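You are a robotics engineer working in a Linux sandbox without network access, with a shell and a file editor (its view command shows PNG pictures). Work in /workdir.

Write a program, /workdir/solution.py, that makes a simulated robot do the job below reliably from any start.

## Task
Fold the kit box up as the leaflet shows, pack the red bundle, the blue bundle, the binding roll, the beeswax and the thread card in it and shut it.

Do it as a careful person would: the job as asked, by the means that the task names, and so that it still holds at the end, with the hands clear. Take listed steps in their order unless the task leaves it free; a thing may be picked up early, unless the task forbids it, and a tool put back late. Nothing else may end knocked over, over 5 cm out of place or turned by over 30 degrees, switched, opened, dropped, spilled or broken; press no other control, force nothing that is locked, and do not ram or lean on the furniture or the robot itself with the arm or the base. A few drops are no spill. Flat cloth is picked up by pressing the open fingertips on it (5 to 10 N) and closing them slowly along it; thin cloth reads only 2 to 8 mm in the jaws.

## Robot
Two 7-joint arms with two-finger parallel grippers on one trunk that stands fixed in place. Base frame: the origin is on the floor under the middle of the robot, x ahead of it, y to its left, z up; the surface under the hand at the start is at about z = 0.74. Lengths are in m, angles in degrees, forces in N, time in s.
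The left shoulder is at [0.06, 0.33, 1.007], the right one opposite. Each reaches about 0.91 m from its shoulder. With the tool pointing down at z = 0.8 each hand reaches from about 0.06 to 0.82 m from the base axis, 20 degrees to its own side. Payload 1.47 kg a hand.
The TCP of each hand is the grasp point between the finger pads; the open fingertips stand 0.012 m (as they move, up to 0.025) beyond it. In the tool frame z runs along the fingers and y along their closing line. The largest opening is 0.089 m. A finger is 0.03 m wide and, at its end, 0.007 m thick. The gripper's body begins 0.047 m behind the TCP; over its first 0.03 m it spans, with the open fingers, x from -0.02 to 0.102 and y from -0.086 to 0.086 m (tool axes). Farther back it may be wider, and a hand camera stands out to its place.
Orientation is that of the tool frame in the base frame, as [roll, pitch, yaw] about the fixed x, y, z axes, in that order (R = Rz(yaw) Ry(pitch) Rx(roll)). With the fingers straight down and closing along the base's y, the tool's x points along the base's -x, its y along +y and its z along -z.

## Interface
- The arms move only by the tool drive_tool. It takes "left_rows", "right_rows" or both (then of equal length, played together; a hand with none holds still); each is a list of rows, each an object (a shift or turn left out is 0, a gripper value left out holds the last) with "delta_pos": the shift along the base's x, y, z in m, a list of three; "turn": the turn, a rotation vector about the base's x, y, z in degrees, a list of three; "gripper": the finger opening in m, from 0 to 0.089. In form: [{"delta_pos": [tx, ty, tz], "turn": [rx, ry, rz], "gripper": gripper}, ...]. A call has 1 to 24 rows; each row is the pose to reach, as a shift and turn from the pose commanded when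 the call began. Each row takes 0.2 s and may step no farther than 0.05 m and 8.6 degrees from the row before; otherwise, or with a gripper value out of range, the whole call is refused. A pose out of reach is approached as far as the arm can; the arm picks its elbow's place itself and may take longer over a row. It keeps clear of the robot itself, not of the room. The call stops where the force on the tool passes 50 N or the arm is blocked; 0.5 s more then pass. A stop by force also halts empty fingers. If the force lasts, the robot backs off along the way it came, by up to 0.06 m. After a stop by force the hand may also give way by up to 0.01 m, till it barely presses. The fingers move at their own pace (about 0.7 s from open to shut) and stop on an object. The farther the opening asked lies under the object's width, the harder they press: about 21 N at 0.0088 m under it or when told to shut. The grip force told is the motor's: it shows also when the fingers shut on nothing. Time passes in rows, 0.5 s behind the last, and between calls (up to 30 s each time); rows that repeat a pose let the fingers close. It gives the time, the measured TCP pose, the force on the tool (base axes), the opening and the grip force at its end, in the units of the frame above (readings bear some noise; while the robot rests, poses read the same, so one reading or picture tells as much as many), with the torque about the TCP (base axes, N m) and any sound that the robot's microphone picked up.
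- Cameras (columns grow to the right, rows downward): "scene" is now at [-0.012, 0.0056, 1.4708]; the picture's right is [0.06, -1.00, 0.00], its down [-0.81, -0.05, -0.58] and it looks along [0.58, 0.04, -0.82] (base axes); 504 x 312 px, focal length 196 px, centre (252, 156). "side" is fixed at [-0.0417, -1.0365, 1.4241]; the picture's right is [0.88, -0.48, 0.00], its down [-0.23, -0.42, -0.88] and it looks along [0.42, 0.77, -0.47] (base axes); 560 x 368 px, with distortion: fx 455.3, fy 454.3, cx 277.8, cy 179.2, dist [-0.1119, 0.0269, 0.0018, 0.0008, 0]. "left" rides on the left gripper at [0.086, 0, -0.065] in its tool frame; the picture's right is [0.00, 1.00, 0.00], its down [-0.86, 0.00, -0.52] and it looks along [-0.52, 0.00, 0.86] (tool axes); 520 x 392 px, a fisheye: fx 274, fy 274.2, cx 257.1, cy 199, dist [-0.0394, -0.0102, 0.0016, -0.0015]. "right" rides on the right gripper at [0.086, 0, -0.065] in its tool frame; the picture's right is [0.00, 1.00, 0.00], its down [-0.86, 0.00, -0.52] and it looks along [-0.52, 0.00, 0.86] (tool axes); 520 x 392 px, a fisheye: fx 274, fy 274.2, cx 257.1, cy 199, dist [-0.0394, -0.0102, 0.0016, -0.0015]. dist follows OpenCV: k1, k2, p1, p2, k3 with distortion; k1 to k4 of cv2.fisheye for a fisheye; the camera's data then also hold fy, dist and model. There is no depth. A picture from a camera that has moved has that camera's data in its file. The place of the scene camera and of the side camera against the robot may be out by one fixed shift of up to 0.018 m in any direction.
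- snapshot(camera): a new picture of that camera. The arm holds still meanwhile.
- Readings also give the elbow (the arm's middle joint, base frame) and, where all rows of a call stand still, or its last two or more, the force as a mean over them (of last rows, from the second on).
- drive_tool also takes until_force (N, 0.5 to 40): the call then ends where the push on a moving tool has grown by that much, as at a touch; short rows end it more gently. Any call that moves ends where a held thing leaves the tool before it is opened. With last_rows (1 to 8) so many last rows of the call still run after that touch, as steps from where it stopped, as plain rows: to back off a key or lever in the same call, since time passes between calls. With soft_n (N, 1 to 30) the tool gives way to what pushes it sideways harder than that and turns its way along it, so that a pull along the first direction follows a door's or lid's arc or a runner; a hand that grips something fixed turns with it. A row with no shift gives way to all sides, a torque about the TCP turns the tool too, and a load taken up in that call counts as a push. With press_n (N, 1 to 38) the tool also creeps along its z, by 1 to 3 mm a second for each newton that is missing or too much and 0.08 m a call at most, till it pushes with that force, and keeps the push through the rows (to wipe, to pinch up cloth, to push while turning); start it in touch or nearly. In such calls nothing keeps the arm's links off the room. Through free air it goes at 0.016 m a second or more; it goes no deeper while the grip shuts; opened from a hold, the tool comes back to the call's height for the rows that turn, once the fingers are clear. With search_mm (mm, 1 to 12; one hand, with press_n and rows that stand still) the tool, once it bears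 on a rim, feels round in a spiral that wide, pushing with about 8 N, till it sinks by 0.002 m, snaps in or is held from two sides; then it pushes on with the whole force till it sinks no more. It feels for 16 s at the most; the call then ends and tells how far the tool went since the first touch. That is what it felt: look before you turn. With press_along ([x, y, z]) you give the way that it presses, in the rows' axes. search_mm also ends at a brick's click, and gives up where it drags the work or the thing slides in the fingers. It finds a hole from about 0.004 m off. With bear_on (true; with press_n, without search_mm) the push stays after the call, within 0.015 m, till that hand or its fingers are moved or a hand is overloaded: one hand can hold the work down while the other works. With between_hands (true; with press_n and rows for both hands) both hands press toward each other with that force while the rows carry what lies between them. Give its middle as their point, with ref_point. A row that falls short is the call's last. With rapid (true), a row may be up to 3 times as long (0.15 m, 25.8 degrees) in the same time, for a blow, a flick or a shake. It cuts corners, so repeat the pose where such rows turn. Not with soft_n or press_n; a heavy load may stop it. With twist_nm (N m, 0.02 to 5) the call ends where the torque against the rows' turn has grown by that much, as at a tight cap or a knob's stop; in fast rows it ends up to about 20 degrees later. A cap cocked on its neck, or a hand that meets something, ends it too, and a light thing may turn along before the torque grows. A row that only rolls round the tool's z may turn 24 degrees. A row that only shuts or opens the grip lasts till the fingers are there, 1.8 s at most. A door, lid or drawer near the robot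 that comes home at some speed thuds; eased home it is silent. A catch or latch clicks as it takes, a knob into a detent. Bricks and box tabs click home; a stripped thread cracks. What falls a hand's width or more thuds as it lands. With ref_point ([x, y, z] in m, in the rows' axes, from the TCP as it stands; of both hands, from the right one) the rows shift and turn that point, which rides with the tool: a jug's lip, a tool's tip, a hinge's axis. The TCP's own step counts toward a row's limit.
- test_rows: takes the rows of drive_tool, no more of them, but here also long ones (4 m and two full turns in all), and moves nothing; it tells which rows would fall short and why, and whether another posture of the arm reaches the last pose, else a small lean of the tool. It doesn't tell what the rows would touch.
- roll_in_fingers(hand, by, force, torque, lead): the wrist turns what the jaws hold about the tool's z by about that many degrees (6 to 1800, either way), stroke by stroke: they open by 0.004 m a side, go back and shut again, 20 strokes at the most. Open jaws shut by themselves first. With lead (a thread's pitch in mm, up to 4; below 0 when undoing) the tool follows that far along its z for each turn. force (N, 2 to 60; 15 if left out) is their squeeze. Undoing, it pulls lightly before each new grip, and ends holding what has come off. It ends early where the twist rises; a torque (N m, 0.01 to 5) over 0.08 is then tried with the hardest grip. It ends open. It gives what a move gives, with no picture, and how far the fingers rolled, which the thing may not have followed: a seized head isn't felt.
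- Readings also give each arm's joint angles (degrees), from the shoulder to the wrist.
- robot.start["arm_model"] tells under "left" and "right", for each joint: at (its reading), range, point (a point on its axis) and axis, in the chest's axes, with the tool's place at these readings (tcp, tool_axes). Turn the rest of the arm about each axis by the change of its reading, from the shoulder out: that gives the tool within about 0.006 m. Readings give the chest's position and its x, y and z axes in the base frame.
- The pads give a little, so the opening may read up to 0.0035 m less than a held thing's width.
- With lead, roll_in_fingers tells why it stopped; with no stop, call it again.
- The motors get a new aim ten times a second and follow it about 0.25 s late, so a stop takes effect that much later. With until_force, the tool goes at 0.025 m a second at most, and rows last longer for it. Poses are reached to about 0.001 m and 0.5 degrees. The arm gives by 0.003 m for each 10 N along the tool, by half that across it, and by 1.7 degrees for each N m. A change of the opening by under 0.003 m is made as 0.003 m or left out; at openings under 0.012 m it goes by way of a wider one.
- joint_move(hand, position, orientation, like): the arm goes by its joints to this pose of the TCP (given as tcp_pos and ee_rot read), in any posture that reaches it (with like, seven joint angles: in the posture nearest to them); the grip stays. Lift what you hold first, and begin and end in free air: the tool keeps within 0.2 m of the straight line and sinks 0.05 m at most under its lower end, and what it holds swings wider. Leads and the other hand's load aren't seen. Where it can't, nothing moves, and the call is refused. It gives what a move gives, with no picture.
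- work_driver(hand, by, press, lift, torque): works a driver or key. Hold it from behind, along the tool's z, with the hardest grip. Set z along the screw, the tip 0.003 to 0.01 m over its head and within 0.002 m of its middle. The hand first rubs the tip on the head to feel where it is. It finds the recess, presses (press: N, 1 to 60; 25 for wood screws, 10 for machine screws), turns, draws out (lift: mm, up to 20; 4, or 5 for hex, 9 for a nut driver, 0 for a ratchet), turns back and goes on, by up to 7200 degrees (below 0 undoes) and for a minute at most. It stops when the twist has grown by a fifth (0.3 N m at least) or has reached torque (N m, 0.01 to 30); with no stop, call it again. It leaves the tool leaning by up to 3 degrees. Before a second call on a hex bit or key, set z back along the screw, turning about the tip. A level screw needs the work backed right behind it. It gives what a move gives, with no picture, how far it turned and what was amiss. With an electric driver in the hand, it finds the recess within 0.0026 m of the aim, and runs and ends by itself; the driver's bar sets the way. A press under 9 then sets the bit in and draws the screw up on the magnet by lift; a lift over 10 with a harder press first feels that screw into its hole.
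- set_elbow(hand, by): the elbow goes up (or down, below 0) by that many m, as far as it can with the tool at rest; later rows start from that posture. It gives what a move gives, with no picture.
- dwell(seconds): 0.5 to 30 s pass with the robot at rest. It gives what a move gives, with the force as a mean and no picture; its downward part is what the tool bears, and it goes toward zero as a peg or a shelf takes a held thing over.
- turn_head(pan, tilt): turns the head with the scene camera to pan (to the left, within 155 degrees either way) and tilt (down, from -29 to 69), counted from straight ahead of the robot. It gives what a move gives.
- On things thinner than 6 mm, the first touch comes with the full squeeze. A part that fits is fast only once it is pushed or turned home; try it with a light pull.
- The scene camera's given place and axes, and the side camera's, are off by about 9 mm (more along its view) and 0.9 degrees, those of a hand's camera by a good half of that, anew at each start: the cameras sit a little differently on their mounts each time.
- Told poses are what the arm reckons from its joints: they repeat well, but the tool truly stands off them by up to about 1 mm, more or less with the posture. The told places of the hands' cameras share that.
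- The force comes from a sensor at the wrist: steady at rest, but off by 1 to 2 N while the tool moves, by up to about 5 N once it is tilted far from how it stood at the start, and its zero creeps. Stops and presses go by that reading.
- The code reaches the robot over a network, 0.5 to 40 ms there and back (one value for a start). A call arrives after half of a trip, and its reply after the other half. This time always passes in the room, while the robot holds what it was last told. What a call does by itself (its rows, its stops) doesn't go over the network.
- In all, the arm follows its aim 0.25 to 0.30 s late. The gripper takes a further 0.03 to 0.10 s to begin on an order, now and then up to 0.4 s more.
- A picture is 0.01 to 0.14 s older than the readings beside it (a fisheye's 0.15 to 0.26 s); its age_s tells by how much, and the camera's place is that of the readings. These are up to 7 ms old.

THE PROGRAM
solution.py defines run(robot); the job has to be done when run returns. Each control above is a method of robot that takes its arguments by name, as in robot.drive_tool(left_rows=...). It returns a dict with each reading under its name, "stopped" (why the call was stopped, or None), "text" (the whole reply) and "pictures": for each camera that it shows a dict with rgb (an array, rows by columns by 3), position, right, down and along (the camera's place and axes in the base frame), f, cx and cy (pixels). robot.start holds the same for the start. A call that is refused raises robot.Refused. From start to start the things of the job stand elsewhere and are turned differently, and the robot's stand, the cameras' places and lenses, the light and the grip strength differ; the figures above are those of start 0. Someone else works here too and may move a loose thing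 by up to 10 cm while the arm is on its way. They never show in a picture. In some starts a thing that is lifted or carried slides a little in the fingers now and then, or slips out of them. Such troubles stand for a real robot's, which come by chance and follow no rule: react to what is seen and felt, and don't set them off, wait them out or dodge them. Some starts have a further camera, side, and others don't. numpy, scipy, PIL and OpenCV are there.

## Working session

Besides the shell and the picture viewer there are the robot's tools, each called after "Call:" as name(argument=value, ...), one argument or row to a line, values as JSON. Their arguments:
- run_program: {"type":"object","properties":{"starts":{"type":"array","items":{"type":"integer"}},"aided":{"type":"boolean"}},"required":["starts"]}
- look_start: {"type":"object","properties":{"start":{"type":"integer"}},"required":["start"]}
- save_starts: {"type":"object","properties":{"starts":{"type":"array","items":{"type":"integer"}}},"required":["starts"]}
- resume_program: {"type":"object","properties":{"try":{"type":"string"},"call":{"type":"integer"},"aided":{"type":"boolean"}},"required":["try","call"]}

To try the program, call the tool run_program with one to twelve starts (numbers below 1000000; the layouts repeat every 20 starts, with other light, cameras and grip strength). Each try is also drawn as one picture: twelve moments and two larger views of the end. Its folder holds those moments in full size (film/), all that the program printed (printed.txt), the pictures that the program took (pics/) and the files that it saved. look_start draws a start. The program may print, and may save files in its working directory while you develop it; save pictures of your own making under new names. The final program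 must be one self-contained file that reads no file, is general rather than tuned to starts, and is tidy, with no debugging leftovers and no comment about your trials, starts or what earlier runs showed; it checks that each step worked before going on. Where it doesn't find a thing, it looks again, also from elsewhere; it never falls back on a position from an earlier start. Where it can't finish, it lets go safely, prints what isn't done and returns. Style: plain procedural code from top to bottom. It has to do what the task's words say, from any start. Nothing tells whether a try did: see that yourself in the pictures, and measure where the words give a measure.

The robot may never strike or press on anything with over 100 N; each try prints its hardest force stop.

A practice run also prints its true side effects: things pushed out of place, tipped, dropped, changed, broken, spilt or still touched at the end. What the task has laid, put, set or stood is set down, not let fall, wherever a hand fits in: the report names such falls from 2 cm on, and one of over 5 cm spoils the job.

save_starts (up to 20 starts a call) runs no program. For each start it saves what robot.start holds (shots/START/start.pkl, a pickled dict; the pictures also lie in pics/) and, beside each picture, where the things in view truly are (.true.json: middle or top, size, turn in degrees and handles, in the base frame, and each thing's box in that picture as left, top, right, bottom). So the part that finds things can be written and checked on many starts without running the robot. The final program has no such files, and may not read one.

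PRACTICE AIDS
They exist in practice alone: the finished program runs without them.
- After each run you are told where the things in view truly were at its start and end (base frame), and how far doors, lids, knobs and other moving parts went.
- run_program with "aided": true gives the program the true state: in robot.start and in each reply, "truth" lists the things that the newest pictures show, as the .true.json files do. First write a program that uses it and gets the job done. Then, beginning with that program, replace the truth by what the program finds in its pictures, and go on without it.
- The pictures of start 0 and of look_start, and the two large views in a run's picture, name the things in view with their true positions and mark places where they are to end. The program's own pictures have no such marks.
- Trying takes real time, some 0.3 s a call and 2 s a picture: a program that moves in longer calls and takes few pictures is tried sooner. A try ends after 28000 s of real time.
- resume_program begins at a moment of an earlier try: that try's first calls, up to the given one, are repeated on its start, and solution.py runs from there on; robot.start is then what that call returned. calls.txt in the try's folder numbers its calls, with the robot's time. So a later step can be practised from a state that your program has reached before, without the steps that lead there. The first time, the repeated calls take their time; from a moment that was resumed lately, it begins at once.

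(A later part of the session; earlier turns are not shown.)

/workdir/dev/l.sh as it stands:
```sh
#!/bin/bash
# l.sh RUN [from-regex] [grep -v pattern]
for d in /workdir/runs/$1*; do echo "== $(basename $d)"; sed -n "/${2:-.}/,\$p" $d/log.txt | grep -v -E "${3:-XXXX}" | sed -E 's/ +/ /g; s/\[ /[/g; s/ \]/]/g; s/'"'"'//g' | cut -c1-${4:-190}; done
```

```bash
cd /workdir && ls dev/src && wc -l dev/src/*.py && cat dev/t.py && cat dev/src/40_pack.py
```

```text
10_motion.py
20_see.py
25_things.py
28_stock.py
30_fold.py
40_pack.py
50_run.py
80_dev.py
  312 dev/src/10_motion.py
  338 dev/src/20_see.py
  311 dev/src/25_things.py
  146 dev/src/28_stock.py
  359 dev/src/30_fold.py
   72 dev/src/40_pack.py
   90 dev/src/50_run.py
   93 dev/src/80_dev.py
 1721 total
def run(robot): DEV_TROUBLES[0] = 8; dev_run(robot)


# ---------------------------------------------------------------- packing
# Each thing's place in the box and the direction in which the fingers hold it there.
SLOTS = {
    "red bundle": (0.044, -0.041, 0),
    "blue bundle": (-0.033, -0.008, 90),
    "binding roll": (-0.040, -0.062, 0),
    "beeswax": (-0.040, 0.049, 0),
    "thread card": (0.043, 0.043, 0),
}


def lies_well(name):
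    """Whether a thing has been set down in its place; after several tries it is enough that it lies low enough in the box."""
    thing = THINGS[name]
    if thing.tries >= 4:
        if thing.top is None:
            feel_top(name)
        return thing.top < 2 * LAYER and abs(in_box(thing.place)).max() < 0.072
    return not thing.fell and np.linalg.norm(in_box(thing.place) - SLOTS[name][:2]) < 0.008


def put_in_box(name):
    """Carry a thing to its place in the box, set it down there and look how it lies."""
    thing = THINGS[name]
    hand, pitch = pick_up(name)
    while pitch or thing.hang > LAYER:
        set_aside(hand, name, pitch)
        hand, pitch = pick_up(name)

    def slot(height):
        u, v, closing = SLOTS[name]
        poses = [at(vec(u, v, height), closing + turn, opening=rig.goal[hand][6]) for turn in (-90, 90)]
        return min(poses, key=lambda pose: abs(wrap(pose[3] - heading(pose[:2] - SHOULDER[hand]))))
    travel(hand, slot(CARRY_HEIGHT), CARRY_HEIGHT)
    set_down(hand, name, slot(BOARD + GRIP_HEIGHT), 0.055, 0.013 if thing.tries < 4 else LAYER)
    lift(hand, LOOK_HEIGHT)
    before = box.middle, box.turn
    views = locate(hand)
    if np.linalg.norm(box.middle - before[0]) < 0.006:
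        box.middle, box.turn = before
    if not find_thing(views, name, box.middle - 0.09, box.middle + 0.09):
        raise Setback(f"the {name} is not to be seen in the box")
    dev_lies(name)


def pack(name):
    thing = THINGS[name]
    while not lies_well(name):
        thing.tries += 1
        if thing.tries > 8:
            raise Setback(f"the {name} does not go into the box")
        put_in_box(name)
    thing.packed = True


def check_contents():
    """See from above that all things are still in the box, having packed again any that was found missing."""
    for name, thing in THINGS.items():
        if not thing.packed:
            pack(name)
    retire(box.lid_hand)
    views = []
    for v in (0.03, -0.03):
        travel(box.front_hand, at(vec(-0.01, v, 0.16), 0, opening=0.06))
        views += look(box.front_hand)
    missing = [name for name in THINGS if not find_thing(views, name, box.middle - 0.09, box.middle + 0.09, 0.7)]
    for name in missing:
        THINGS[name].packed = False
    if missing:
        raise Setback("not to be seen in the box: " + ", ".join(missing))
```

```bash
cd /workdir && cat dev/src/25_things.py && cat dev/src/50_run.py
```

```text
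# ---------------------------------------------------------------- room for the hands
GRIP_HEIGHT = 0.005     # of the fingertips over the underside of a thing that they hold
LAYER = 0.022           # how high the things reach when they lie flat
LOOK_HEIGHT = 0.13
CARRY_HEIGHT = 0.07


def gap_to_rectangle(points, place, turn, size):
    """How far points lie outside a rectangle, seen from above; negative within it."""
    over = abs(spun(points[..., :2] - place, -turn)) - np.array(size) / 2
    return np.linalg.norm(np.maximum(over, 0), axis=-1) + np.minimum(over.max(axis=-1), 0)


def hand_points(pose):
    """Points on the surface of the hand: first the fingertips, then its body and camera."""
    half = pose[6] / 2 + 0.01
    tips = [(x, side * y, 0) for x in (-0.015, 0, 0.015) for y in (half - 0.01, half) for side in (-1, 1)]
    body = [(x, side * min(half + 0.04, 0.086), -up) for x in (-0.03, 0.03) for side in (-1, 1) for up in (0.06, 0.1, 0.15, 0.2)]
    body += [(x, y, -up) for x in (-0.06, 0.07, 0.11) for y in (-0.03, 0.03) for up in (0.08, 0.12, 0.16, 0.2)]
    axes = tool_frame(pose)[1]
    return pose[:3] + vec(*tips) @ axes.T, pose[:3] + vec(*body) @ axes.T


def gap_to_leaflet(points):
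    if table.leaflet is None:
        return np.ones(points.shape[:-1])
    depth = (points[..., :2] - table.leaflet.place) @ toward(table.leaflet.turn) + LEAFLET[0] / 2
    over_slope = ((points[..., 2] - table.top) * LEAFLET[0] - depth * LEAFLET[2]) / math.hypot(LEAFLET[0], LEAFLET[2])
    return np.maximum(gap_to_rectangle(points, table.leaflet.place, table.leaflet.turn, LEAFLET[:2]), over_slope)


def gap_to_things(points, but):
    """How far points lie from all loose things but one, seen from above."""
    gaps = [np.ones(points.shape[:-1])]
    for name, thing in THINGS.items():
        if name != but and thing.place is not None:
            rim = spun(thing.outline, thing.turn)
            normals = (rim + np.roll(rim, 1, axis=0)) / np.linalg.norm(rim + np.roll(rim, 1, axis=0), axis=1, keepdims=True)
            gaps.append(((points[..., None, :2] - thing.place - rim) * normals).sum(axis=-1).max(axis=-1))
    return np.min(gaps, axis=0)


def gap_to_box(points):
    """How far points lie from the panels that stand up from the table."""
    gaps = [np.ones(len(points))]
    for name, (axes, origin) in panel_frames().items():
        if axes[2, 2] < cos(10):
            local, rim = (points - origin) @ axes, PANELS[name].rim
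            beyond = np.maximum(rim.min(axis=0) - local[:, :2], local[:, :2] - rim.max(axis=0)).clip(0)
            gaps.append(np.linalg.norm(np.c_[beyond, local[:, 2]], axis=1) - BOARD / 2)
    return np.min(gaps, axis=0)


def room_for(pose, name):
    """The least clearance that the hand would have in this pose, at the thing of this name; no wall may pass between the fingers."""
    tips, body = hand_points(pose)
    swept = np.concatenate(np.linspace(tips[::2], tips[1::2], 30))
    whole = np.r_[swept, swept - 0.04 * tool_frame(pose)[1][:, 2], body]
    to_things = gap_to_things(tips, name).min()
    if tips[:, 2].min() > table.top + LAYER:
        to_things = 0.008 + 0.1 * to_things
    return min(to_things, gap_to_leaflet(whole).min() - 0.01, gap_to_box(whole).min() - 0.002,
               body[:, 2].min() - table.top - LAYER)


def gap_to_work(points):
    """How far points lie from the room that the box and the folding need, on the way to the box's place and there."""
    target = work_place()
    places = np.linspace(np.r_[box.middle, box.turn], np.r_[target, 0], 8)
    return np.min([gap_to_rectangle(points, place[:2] - 0.083 * box.mirror * toward(place[2] + 90), place[2],
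                                    vec(0.28, 0.567) + 2 * (0.04 if place[2] == 0 else 0.012)) for place in places], axis=0)


def work_place():
    """Where to fold the box: square to the table's edge, between that and the leaflet."""
    y = 0.085 * box.mirror
    spare = 0.012 if box.folds["far side"] > 70 else 0.0
    x = max(0.47, table.edge + 0.16 + spare)
    far_side = vec(*[(0.165 - spare, y + box.mirror * v, table.top) for v in (0.16, 0, -0.3)])
    while x > table.edge + 0.156 and gap_to_leaflet(far_side + (x, 0, 0)).min() < 0.012:
        x -= 0.002
    return vec(x, y)


def travel(hand, pose, height=None):
    """Go up, across and down to the pose, round the leaflet if that is in the way."""
    height = height or box.headroom
    lift(hand, height)
    square_up(hand)
    here, there = rig.goal[hand], within_reach(hand, raised(pose, height))
    way = [there]
    if min(gap_to_leaflet(np.concatenate(hand_points(p))).min() for p in np.linspace(here, there, 12)[1:-1]) < 0.03:
        way = [np.r_[min(p[0], table.edge + 0.2), p[1:]] for p in (here, there)] + way
    move(hand, way)
    square_up(hand)
    move(hand, [pose])


def retire(hand):
    """Take the hand out of the other one's way."""
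    if OUTWARD[hand] * rig.goal[hand][1] < 0.44 or rig.goal[hand][0] > 0.5:
        travel(hand, vec(0.4, 0.46 * OUTWARD[hand], table.top + 0.25, 0, 0, 0, 0), max(box.headroom, 0.15))


# ---------------------------------------------------------------- handling the loose things

def width_of(thing):
    return 2 * thing.outline[:, 0].max()


def in_box(place):
    """A place on the table, in the box's frame."""
    return (place - box.middle) @ box_axes()


def piled(thing):
    return thing.top > thing.height + 0.01


def stands_on_edge(name):
    """Whether a thing looks so, or reaches too high to be explained by anything that it could lean on."""
    thing = THINGS[name]
    middle = np.r_[thing.place, table.top + LAYER][None]
    in_the_open = min(gap_to_box(middle)[0], gap_to_things(middle, name)[0]) > 0.06
    return thing.tumbled or thing.top > 0.07 or piled(thing) and in_the_open


def best_grip(name):
    """The hand and its pose that take the thing by its sides with the most room, upright if possible; or None."""
    thing = THINGS[name]
    if stands_on_edge(name):
        return None
    lowest = max(LAYER + 0.002, thing.top - 0.03) if piled(thing) else GRIP_HEIGHT
    options = []
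    for hand in HANDS:
        outward = heading(thing.place - SHOULDER[hand])
        for bearing in outward + wrap(thing.turn + 90 + np.arange(0, 360, thing.period) - outward):
            for pitch, roll, spare in product((0, -10, 10, -20, 20, -30, 30), (0, -7, 7), (0.02, 0.008)):
                opening = width_of(thing) + spare
                height = lowest + 0.012 * abs(sin(pitch)) + 0.02 * abs(sin(roll))
                pose = np.r_[thing.place, table.top + height, bearing, spun(vec(pitch, roll), bearing), opening]
                cost = (abs(pitch) + abs(roll)) / 2000 + 0.004 * (spare < 0.01) + abs(bearing - outward) / 60000
                cost += abs(bearing - rig.goal[hand][3]) / 90000 + 0.03 * np.linalg.norm(thing.place - SHOULDER[hand])
                if abs(bearing - outward) < 118 and spare_reach(hand, pose) > 0:
                    options.append((cost, hand, pose, pitch))
    best = -np.inf, None
    for cost, hand, pose, pitch in sorted(options, key=lambda option: option[0]):
        if 0.01 - cost < best[0]:
            break
        room = room_for(pose, name)
        if room > 0.001 and min(room, 0.01) - cost > best[0]:
            best = min(room, 0.01) - cost, (hand, pose, pitch)
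    return best[1]


def look_closely(hand, pose, name):
    """Look at a thing from above this pose. Returns whether it still lies where it was thought to."""
    retire(other(hand))
    travel(hand, at_height(pose, LOOK_HEIGHT))
    before = THINGS[name].place
    if not find_thing(look(hand), name, before - 0.16, before + 0.16):
        THINGS[name].place = None
        raise Setback(f"the {name} is not where it was")
    return np.linalg.norm(THINGS[name].place - before) < 0.015


def best_touch(name):
    """The hand and its pose that reach a thing's top with the shut fingertips."""
    thing = THINGS[name]
    hand = min(HANDS, key=lambda h: np.linalg.norm(thing.place - SHOULDER[h]))
    outward = heading(thing.place - SHOULDER[hand])
    turns = [wrap(thing.turn + 90 - outward, 180)] if thing.tumbled else (0, -50, 50, -100, 100)
    poses = [within_reach(hand, np.r_[thing.place, table.top + (0.06 if thing.fell else 0.03), outward + turn, lean, 0])
             for turn in turns for lean in ((0, 0), (-15, 0), (0, -15), (0, 15))]
    return hand, max(poses, key=lambda pose: round(min(room_for(pose, name), 0.008), 3))


def freest_shift(name):
    """The shift that brings a thing into more room, within reach and, if it stands on edge, over."""
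    thing = THINGS[name]
    steep = thing.tumbled or (thing.top or 0) > 2 * LAYER

    def merit(by):
        path = np.c_[thing.place + np.outer(np.linspace(0, 1, 9), by), [table.top + 0.045] * 9]
        room = np.minimum.reduce([gap_to_box(path), gap_to_leaflet(path) - 0.04, gap_to_things(path, name) + steep,
                                  path[:, 0] - table.edge, path[:, 1] - table.right, table.left - path[:, 1]])
        if room.min() < min(room[0], 0.025) - 0.003:
            return -np.inf
        too_far = max(0, min(np.linalg.norm(path[-1, :2] - place) for place in SHOULDER.values()) - 0.6)
        return min(room[-1], 0.07) - 0.6 * too_far + 0.3 * thing.tumbled * abs(by @ toward(thing.turn)) - 0.05 * np.linalg.norm(by)
    return max((far * toward(way) for far in (0.015, 0.03, 0.05, 0.07)[2 * steep:] for way in range(0, 360, 15)), key=merit)


def feel_top(name):
    """Lower the shut fingertips on a thing and note how high its top is. Returns the hand."""
    thing = THINGS[name]
    for _ in range(2):
        hand, pose = best_touch(name)
        look_closely(hand, moved(pose, -0.05 * toward(pose[3])), name)
    hand, pose = best_touch(name)
    if thing.tumbled:
        away = freest_shift(name)
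        pose = moved(pose, 0.004 * away / np.linalg.norm(away))
    travel(hand, at_height(pose, 0.095))
    if not touch_down(hand, 0.085, 2.5):
        raise Setback(f"the fingers missed the {name}")
    thing.top = rig.goal[hand][2] - table.top
    dev_log("top", hand)
    return hand


def slide_thing(hand, name):
    """Draw the thing that the fingertips rest on into the open; if it lies in the box, the other hand pins the lid."""
    if hand == box.front_hand and abs(in_box(THINGS[name].place)).max() < 0.11:
        travel(box.lid_hand, at(vec(0, -0.29, 0.025), 0, (0, -15)))
        tare(box.lid_hand)
        bear_down(box.lid_hand, 15)
    follow(hand, [moved(rig.goal[hand], freest_shift(name))], 0.004, press_n=4, press_along=[0, 0, -1])
    dev_log("slid", hand)
    if THINGS[name].fell:
        THINGS[name].top = None
    take_stock()


def holds(hand, name):
    return rig.reading[hand + "_gripper_width"] > width_of(THINGS[name]) - 0.0065


def find_grip(name):
    """Look closely at a thing, feel how it lies if it fell, and slide it until the fingers can take it."""
    thing = THINGS[name]
    for _ in range(10):
        if thing.top is None or best_grip(name) is None:
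            hand = feel_top(name)
            if best_grip(name) is None:
                slide_thing(hand, name)
                continue
        hand, pose, _ = best_grip(name)
        if look_closely(hand, pose, name):
            grip = best_grip(name)
            if grip and grip[0] == hand:
                return grip
    raise Setback(f"there is no way to grip the {name}")


def pick_up(name):
    """Take a thing by its sides. Returns the hand and how far that leans along the fingers' width."""
    thing = THINGS[name]
    hand, pose, pitch = find_grip(name)
    gently = 0.055 if gap_to_box(pose[None, :3])[0] < 0.07 else 0.024
    move(hand, [at_height(pose, LOOK_HEIGHT), moved(pose, gently * UP)])
    if not touch_down(hand, gently, 4.0) or rig.goal[hand][2] < pose[2] + 0.009:
        move(hand, [opened(rig.goal[hand], width_of(thing) - 0.01)] * 5)
    dev_log("gripped", hand)
    if holds(hand, name) and rig.reading[hand + "_gripper_width"] < width_of(thing) + 0.002:
        rig.holding = hand, name
        thing.hang = rig.goal[hand][2] - table.top
        thing.fell, thing.top = True, None      # until it has been set down
        return hand, pitch
    if piled(thing):
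        let_go()
        slide_thing(feel_top(name), name)
    raise Setback(f"the fingers did not get hold of the {name}")


def set_down(hand, name, pose, gently, leeway):
    """Lower what the hand holds from above this pose, the last stretch gently, and let go if it rests within `leeway` of it."""
    thing = THINGS[name]
    move(hand, [at_height(pose, rig.goal[hand][2] - table.top), moved(pose, gently * UP)])
    touch_down(hand, gently + 0.006, 3.0)
    dev_log("set", hand)
    if not holds(hand, name):
        raise Setback(f"the {name} slipped out of the fingers")
    if rig.goal[hand][2] > pose[2] + leeway:
        raise Setback(f"the {name} came down on something")
    rig.holding = None
    move(hand, [opened(rig.goal[hand], width_of(thing) + 0.005)] * 3)
    thing.place, thing.turn = pose[:2], pose[3] - 90
    thing.fell = rig.goal[hand][2] > pose[2] + 0.013 or thing.hang > LAYER
    thing.top = None if thing.fell else thing.height + BOARD
    lift(hand, 0.08)


def set_aside(hand, name, pitch):
    """Put what the hand holds on a free place of the mat, clear of the work and easy to reach."""
    thing = THINGS[name]
    radius = np.linalg.norm(thing.outline, axis=1).max()
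    places = grid((table.edge + 0.03 + radius, table.right + 0.02 + radius), (0.8, table.left - 0.02 - radius), 0.01).reshape(-1, 2)
    points = np.c_[places, np.full(len(places), table.top)]
    reach = np.linalg.norm(places - SHOULDER[hand], axis=1)
    room = np.minimum.reduce([gap_to_work(points) - 0.012, gap_to_things(points, name) - 0.035, gap_to_leaflet(points) - 0.09]) - radius
    place = places[np.argmax(np.minimum.reduce([room, 0.64 - reach, reach - 0.28, 0 * room]) - 0.02 * np.linalg.norm(places - thing.place, axis=1))]
    bearing = heading(place - SHOULDER[hand])
    pose = np.r_[place, table.top + GRIP_HEIGHT + 0.012 * abs(sin(pitch)), bearing, pitch * toward(bearing), rig.goal[hand][6]]
    height = CARRY_HEIGHT + thing.hang - GRIP_HEIGHT
    travel(hand, at_height(pose, height), height)
    set_down(hand, name, pose, thing.hang + 0.025, height)


def in_the_way(name):
    thing = THINGS[name]
    return not thing.packed and gap_to_work(thing.place + spun(thing.outline, thing.turn)).min() < 0


def clear_work_room():
    for name in THINGS:
        if in_the_way(name):
            hand, pitch = pick_up(name)
            set_aside(hand, name, pitch)


# ---------------------------------------------------------------- the job

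def begin(robot):
    """Take over the robot as it stands."""
    rig.robot, rig.reading, rig.clicks, rig.holding = robot, robot.start, 0, None
    rig.tare = {hand: np.zeros(3) for hand in HANDS}
    rig.mount = {hand: np.zeros(6) for hand in HANDS}
    rig.balance = {hand: (np.zeros(2), 115.0) for hand in HANDS}
    rig.goal = {hand: vec(0, 0, 0, 0, 0, 0, robot.start[hand + "_gripper_width"]) for hand in HANDS}
    for hand in HANDS:
        pose = measured(hand)
        by_wrist = heading(pose[:2] - SHOULDER[hand]) + OUTWARD[hand] * robot.start[hand + "_joint angles"][6]
        pose[3] = by_wrist + wrap(pose[3] - by_wrist)
        rig.goal[hand] = pose
    table.top, table.edge, table.leaflet = 0.74, None, None
    box.middle, box.folds, box.headroom = vec(0.5, 0.0), dict.fromkeys(PANELS, 0.0), 0.12
    box.guesses, box.settled = [], set()
    for thing in THINGS.values():
        thing.place, thing.turn, thing.top, thing.tries = None, 0.0, thing.height, 0
        thing.packed = thing.fell = thing.tumbled = False


def let_go():
    """Set down what a hand holds, free the fingers and raise both hands."""
    for hand in HANDS:
        rig.goal[hand] = measured(hand)
    if rig.holding and holds(*rig.holding):
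        set_aside(*rig.holding, 0)
    rig.holding = None
    for hand in HANDS:
        follow(hand, [opened(rig.goal[hand], np.clip(rig.reading[hand + "_gripper_width"] + 0.008, 0.02, WIDE))] * 3)
        lift(hand, box.headroom)


def give_up():
    """Leave the work with empty hands, as far as that can be done safely."""
    for _ in range(3):
        try:
            let_go()
            return
        except (Setback, rig.robot.Refused) as trouble:
            print(f"letting go: {trouble}")


def carry_out(what, step):
    """Do one step of the job, taking stock and trying again after a setback. Returns whether it got done."""
    for attempt in range(8):
        try:
            if attempt:
                let_go()
            if attempt and step != study_blank:
                take_stock()
            if step != study_blank and not box.folds["back wall"]:
                clear_work_room()
                slide_box(3.0 if box.folds["far side"] and not attempt else 1.0)
            step()
            return True
        except (Setback, rig.robot.Refused) as trouble:
            print(f"{what}: {trouble}")
            dev_trouble()
    return False


STEPS = [
    ("finding the blank", study_blank),
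    ("the far side", lambda: fold_side(1)),
    ("the near side", lambda: fold_side(-1)),
    ("the back ears", lambda: fold_ears(-1)),
    ("the front ears", lambda: fold_ears(1)),
    ("the front wall", roll_front),
    ("the far wing", lambda: fold_wing(1)),
    ("the near wing", lambda: fold_wing(-1)),
    ("the flap", fold_flap),
    ("the back wall", lambda: swing_lid(0)),
    *((f"packing the {name}", lambda name=name: pack(name)) for name in THINGS),
    ("checking the contents", check_contents),
    ("shutting the lid", shut_lid),
]


def run(robot):
    begin(robot)
    for number, (what, step) in enumerate(STEPS):
        if not carry_out(what, step):
            print("Not done: " + "; ".join(left for left, _ in STEPS[number:]))
            give_up()
            return
    print("The box is folded, packed and shut.")
```

```bash
cd /workdir && dev/l.sh 075_start1114 '^10 ' | cut -c1-220 | head -120
```

```text
== 075_start1114
10 packing the red bundle t=769.7 real=1281
 spot#76 red bundle 1.64 [0.526 0.39] err [1. -1.] 0 
 gripped t=789.7 l [50.8 310.3 10.4] F [-0.1 0.1 -0.4] 0.0377 
packing the red bundle: the fingers did not get hold of the red bundle
 at [<lambda>:1615, pack:1520, put_in_box:1493, pick_up:915] 789.7
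 fit#80 365/3 0.48px at [0.491 0.077] 3.0 err [0.9 0.4] 0.0 bw=1(3) l=0(-3) f=58(60) fw=86(85) nw=89(88) 
 spot#80 red bundle 1.66 [0.557 0.464] err [2. 0.] 0 
 spot#80 blue bundle 1.52 [0.701 0.39] err [2. -1.] 0 
 spot#80 binding roll 1.36 [0.536 -0.492] err [-1. -3.] 1 
 spot#80 beeswax 1.81 [0.681 -0.368] err [1. -3.] -1 
 spot#80 thread card 1.78 [0.768 -0.34] err [-3. -2.] 1 
 spot#81 red bundle 1.62 [0.554 0.463] err [-1. -1.] 0 
 gripped t=825.1 l [83.1 381.7 5.4] F [0. -0.2 -0.2] 0.0479 
 !! 829.2 stopped in row 12 (left hand): the held thing left the tool; the commanded pose is now the measured []
 slip t=829.2 l [43.9 -40.4 69.4] F [-0. -0. -0.2] 0.0377 
packing the red bundle: the red bundle slipped out of the fingers
 at [<lambda>:1615, pack:1520, put_in_box:1502, travel:746, move:203, follow:180, play:157] 829.2
 fit#85 360/5 0.49px at [0.491 0.078] 3.0 err [0.6 0.5] 0.0 bw=1(3) l=0(-3) f=58(60) fw=86(85) nw=89(88) 
 spot#85 red bundle 1.37 [0.54 0.071] err [2. 0.] 2 
 spot#85 blue bundle 1.52 [0.702 0.39] err [3. -1.] 0 
 spot#85 binding roll 1.34 [0.536 -0.492] err [-1. -3.] 1 
 spot#85 beeswax 1.78 [0.681 -0.368] err [1. -3.] -1 
 spot#85 thread card 1.76 [0.769 -0.339] err [-2. -1.] 1 
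 spot#86 red bundle 1.48 [0.538 0.071] err [0. 0.] -2 
 spot#87 red bundle 1.48 [0.538 0.071] err [0. 0.] -2 
 top t=869.8 l [47.6 -9.7 21.] F [-0.9 0.3 3.] 0.0 
 spot#88 red bundle 1.44 [0.54 0.073] err [2. 2.] -2 
 spot#89 red bundle 1.48 [0.537 0.071] err [-1. 0.] 0 
 spot#90 red bundle 1.47 [0.538 0.071] err [0. 0.] -2 
 top t=893.9 l [47.9 -8.9 21.1] F [-0.2 0.1 0.3] 0.0 
 spot#91 red bundle 1.43 [0.54 0.072] err [1. 1.] -2 
 spot#92 red bundle 1.47 [0.538 0.07] err [-1. -1.] -2 
 spot#93 red bundle 1.49 [0.538 0.071] err [-1. 0.] -2 
 top t=916.4 l [46.9 -9.1 20.9] F [-0. -0.3 0.3] 0.0 
 spot#94 red bundle 1.44 [0.54 0.072] err [2. 1.] -2 
 spot#95 red bundle 1.48 [0.538 0.071] err [0. 0.] -2 
 spot#96 red bundle 1.48 [0.538 0.071] err [0. 0.] -2 
 top t=939.0 l [47.1 -9.5 21.] F [0. 0. 0.2] 0.0 
 spot#97 red bundle 1.44 [0.54 0.073] err [1. 2.] -2 
 spot#98 red bundle 1.47 [0.538 0.071] err [-1. 0.] -2 
 spot#99 red bundle 1.48 [0.538 0.071] err [-1. 0.] -2 
 top t=961.5 l [46.8 -9.4 21.] F [0.1 0.2 0.2] 0.0 
 spot#100 red bundle 1.45 [0.54 0.072] err [1. 1.] -2 
 spot#101 red bundle 1.48 [0.538 0.071] err [-1. 0.] -2 
 spot#102 red bundle 1.48 [0.538 0.071] err [-1. 0.] -2 
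 top t=984.1 l [46.6 -8.9 20.9] F [0.1 -0.2 0.] 0.0 
 spot#103 red bundle 1.43 [0.54 0.073] err [1. 2.] -2 
 spot#104 red bundle 1.49 [0.538 0.071] err [-1. 0.] -2 
 spot#105 red bundle 1.49 [0.538 0.071] err [-1. 0.] -2 
 top t=1007.1 l [47.6 -9.9 21.1] F [-0.1 -0.1 0.4] 0.0 
 spot#106 red bundle 1.46 [0.54 0.073] err [1. 2.] -2 
 spot#107 red bundle 1.47 [0.538 0.071] err [-1. 0.] -2 
 spot#108 red bundle 1.49 [0.538 0.071] err [-1. 0.] -2 
 top t=1030.7 l [48.1 -8.9 20.9] F [-0. 0.2 0.1] 0.0 
 spot#109 red bundle 1.45 [0.54 0.073] err [1. 2.] -2 
 spot#110 red bundle 1.48 [0.538 0.071] err [-1. 0.] -2 
 spot#111 red bundle 1.49 [0.538 0.071] err [-1. 0.] -2 
 top t=1055.7 l [47. -8. 21.1] F [-0.2 0.2 2.] 0.0 
 spot#112 red bundle 1.45 [0.54 0.073] err [1. 2.] -2 
 spot#113 red bundle 1.47 [0.538 0.071] err [-1. 0.] -2 
 spot#114 red bundle 1.47 [0.538 0.071] err [-1. 0.] -2 
 top t=1078.3 l [47.1 -9.6 21.1] F [-0.3 -0.3 0.2] 0.0 
 spot#115 red bundle 1.43 [0.54 0.073] err [1. 2.] -2 
packing the red bundle: there is no way to grip the red bundle
 at [<lambda>:1615, pack:1520, put_in_box:1493, pick_up:901, find_grip:895] 1083.6
 fit#119 353/4 0.50px at [0.492 0.077] 2.9 err [0.9 -0.1] -0.1 bw=2(3) l=-1(-3) f=57(60) fw=86(85) nw=89(88) 
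 spot#119 red bundle 1.37 [0.54 0.072] err [1. 1.] 2 
 spot#119 blue bundle 1.55 [0.703 0.39] err [4. -1.] 0 
 spot#119 binding roll 1.35 [0.536 -0.493] err [-1. -4.] 1 
 spot#119 beeswax 1.80 [0.681 -0.368] err [1. -3.] -1 
 spot#119 thread card 1.78 [0.769 -0.339] err [-2. -1.] 1 
 spot#120 red bundle 1.54 [0.54 0.073] err [1. 2.] -2 
 gripped t=1117.5 l [48.4 -6.5 7.4] F [0.2 -0. 0.4] 0.05 
packing the red bundle: the fingers did not get hold of the red bundle
 at [<lambda>:1615, pack:1520, put_in_box:1493, pick_up:915] 1117.5
 fit#124 355/2 0.46px at [0.492 0.077] 2.9 err [0.5 0.1] -0.1 bw=1(3) l=0(-3) f=57(60) fw=86(85) nw=89(88) 
 spot#124 red bundle 1.35 [0.542 0.071] err [2. 0.] 0 
 spot#124 blue bundle 1.53 [0.7 0.39] err [1. -1.] 0 
 spot#124 binding roll 1.36 [0.536 -0.492] err [-1. -3.] 1 
 spot#124 beeswax 1.78 [0.682 -0.368] err [2. -3.] -1 
 spot#124 thread card 1.77 [0.769 -0.339] err [-2. -1.] -1 
11 packing the blue bundle t=1134.3 real=1711
 spot#125 blue bundle 1.72 [0.697 0.39] err [-2. -1.] 0 
 gripped t=1153.0 l [219.6 301.9 5.] F [0.1 -0.2 0.1] 0.0483 
 set t=1165.5 l [-32.6 -9.3 4.8] F [0.4 0. 0.5] 0.0483 
 fit#126 181/1 0.49px at [0.492 0.077] 3.0 err [0.3 -0.3] -0.0 
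 spot#126 blue bundle 1.49 [0.46 0.066] err [-2.5 -0.9] -1 
 lies off slot [3.1 -0.6] 0.752
12 packing the binding roll t=1170.1 real=1761
 spot#127 binding roll 1.65 [0.535 -0.489] err [-2. 0.] 1 
 gripped t=1186.0 r [13.3 -567.6 5.2] F [-0.4 -0.4 -0.1] 0.0473 
 set t=1199.2 r [-39.5 -61.6 7.] F [0.6 0.2 0.2] 0.0473 
 fit#128 111/2 0.51px at [0.492 0.076] 2.8 err [0. -1.4] -0.2 
 spot#128 binding roll 1.38 [0.455 0.013] err [-0.5 -2.9] -1 
 lies off slot [0.5 2.8] 0.753
13 packing the beeswax t=1203.8 real=1793
 spot#129 beeswax 1.85 [0.677 -0.365] err [-3. 0.] -1 
 gripped t=1215.3 r [161.5 -450.2 4.3] F [0.3 0.1 -0.2] 0.0432 
 set t=1228.6 r [-39.7 49.6 7.4] F [-0.2 -0.3 1.2] 0.0432 
 fit#130 145/0 0.52px at [0.491 0.076] 2.7 err [-0.8 -0.9] -0.3 
 spot#130 beeswax 1.65 [0.449 0.123] err [-0.5 -4.9] -1 
 lies off slot [0.2 4.] 0.752
14 packing the thread card t=1233.1 real=1832
 spot#131 thread card 1.87 [0.771 -0.339] err [0. -1.] 1 
 gripped t=1245.2 r [257.5 -429.9 9.3] F [-0.2 0. -0.2] 0.0439 
 set t=1256.6 r [173.8 -471. 7.5] F [-0.3 0.2 0.3] 0.0439 
 spot#132 thread card 1.90 [0.69 -0.384] err [0.6 -0.4] -1 
 gripped t=1269.6 r [173.4 -471. 5.2] F [0.1 0.3 0.1] 0.0445 
 set t=1281.4 r [43.5 43.1 25.] F [-0.2 0.1 0.6] 0.0439 
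packing the thread card: the thread card came down on something
 at [<lambda>:1615, pack:1520, put_in_box:1503, set_down:927] 1281.4
 set t=1293.6 r [174.4 -471.2 3.6] F [-0.3 -0.2 0.5] 0.0439 
 fit#136 359/2 0.49px at [0.492 0.077] 2.9 err [0.2 0.1] -0.1 bw=1(3) l=-0(-3) f=57(60) fw=86(85) nw=89(88) 
 spot#136 red bundle 1.31 [0.542 0.072] err [2.2 1.1] 0 
 spot#136 binding roll 1.48 [0.454 0.016] err [-1.8 0.1] -1 
 spot#136 blue bundle 1.61 [0.463 0.065] err [0.2 -1.9] -1 
 spot#136 beeswax 1.84 [0.449 0.126] err [-0.8 -1.9] -1 
 spot#136 thread card 1.81 [0.689 -0.385] err [-2. 0.] 0 
 spot#137 thread card 1.86 [0.692 -0.385] err [1. 0.] 0 
```

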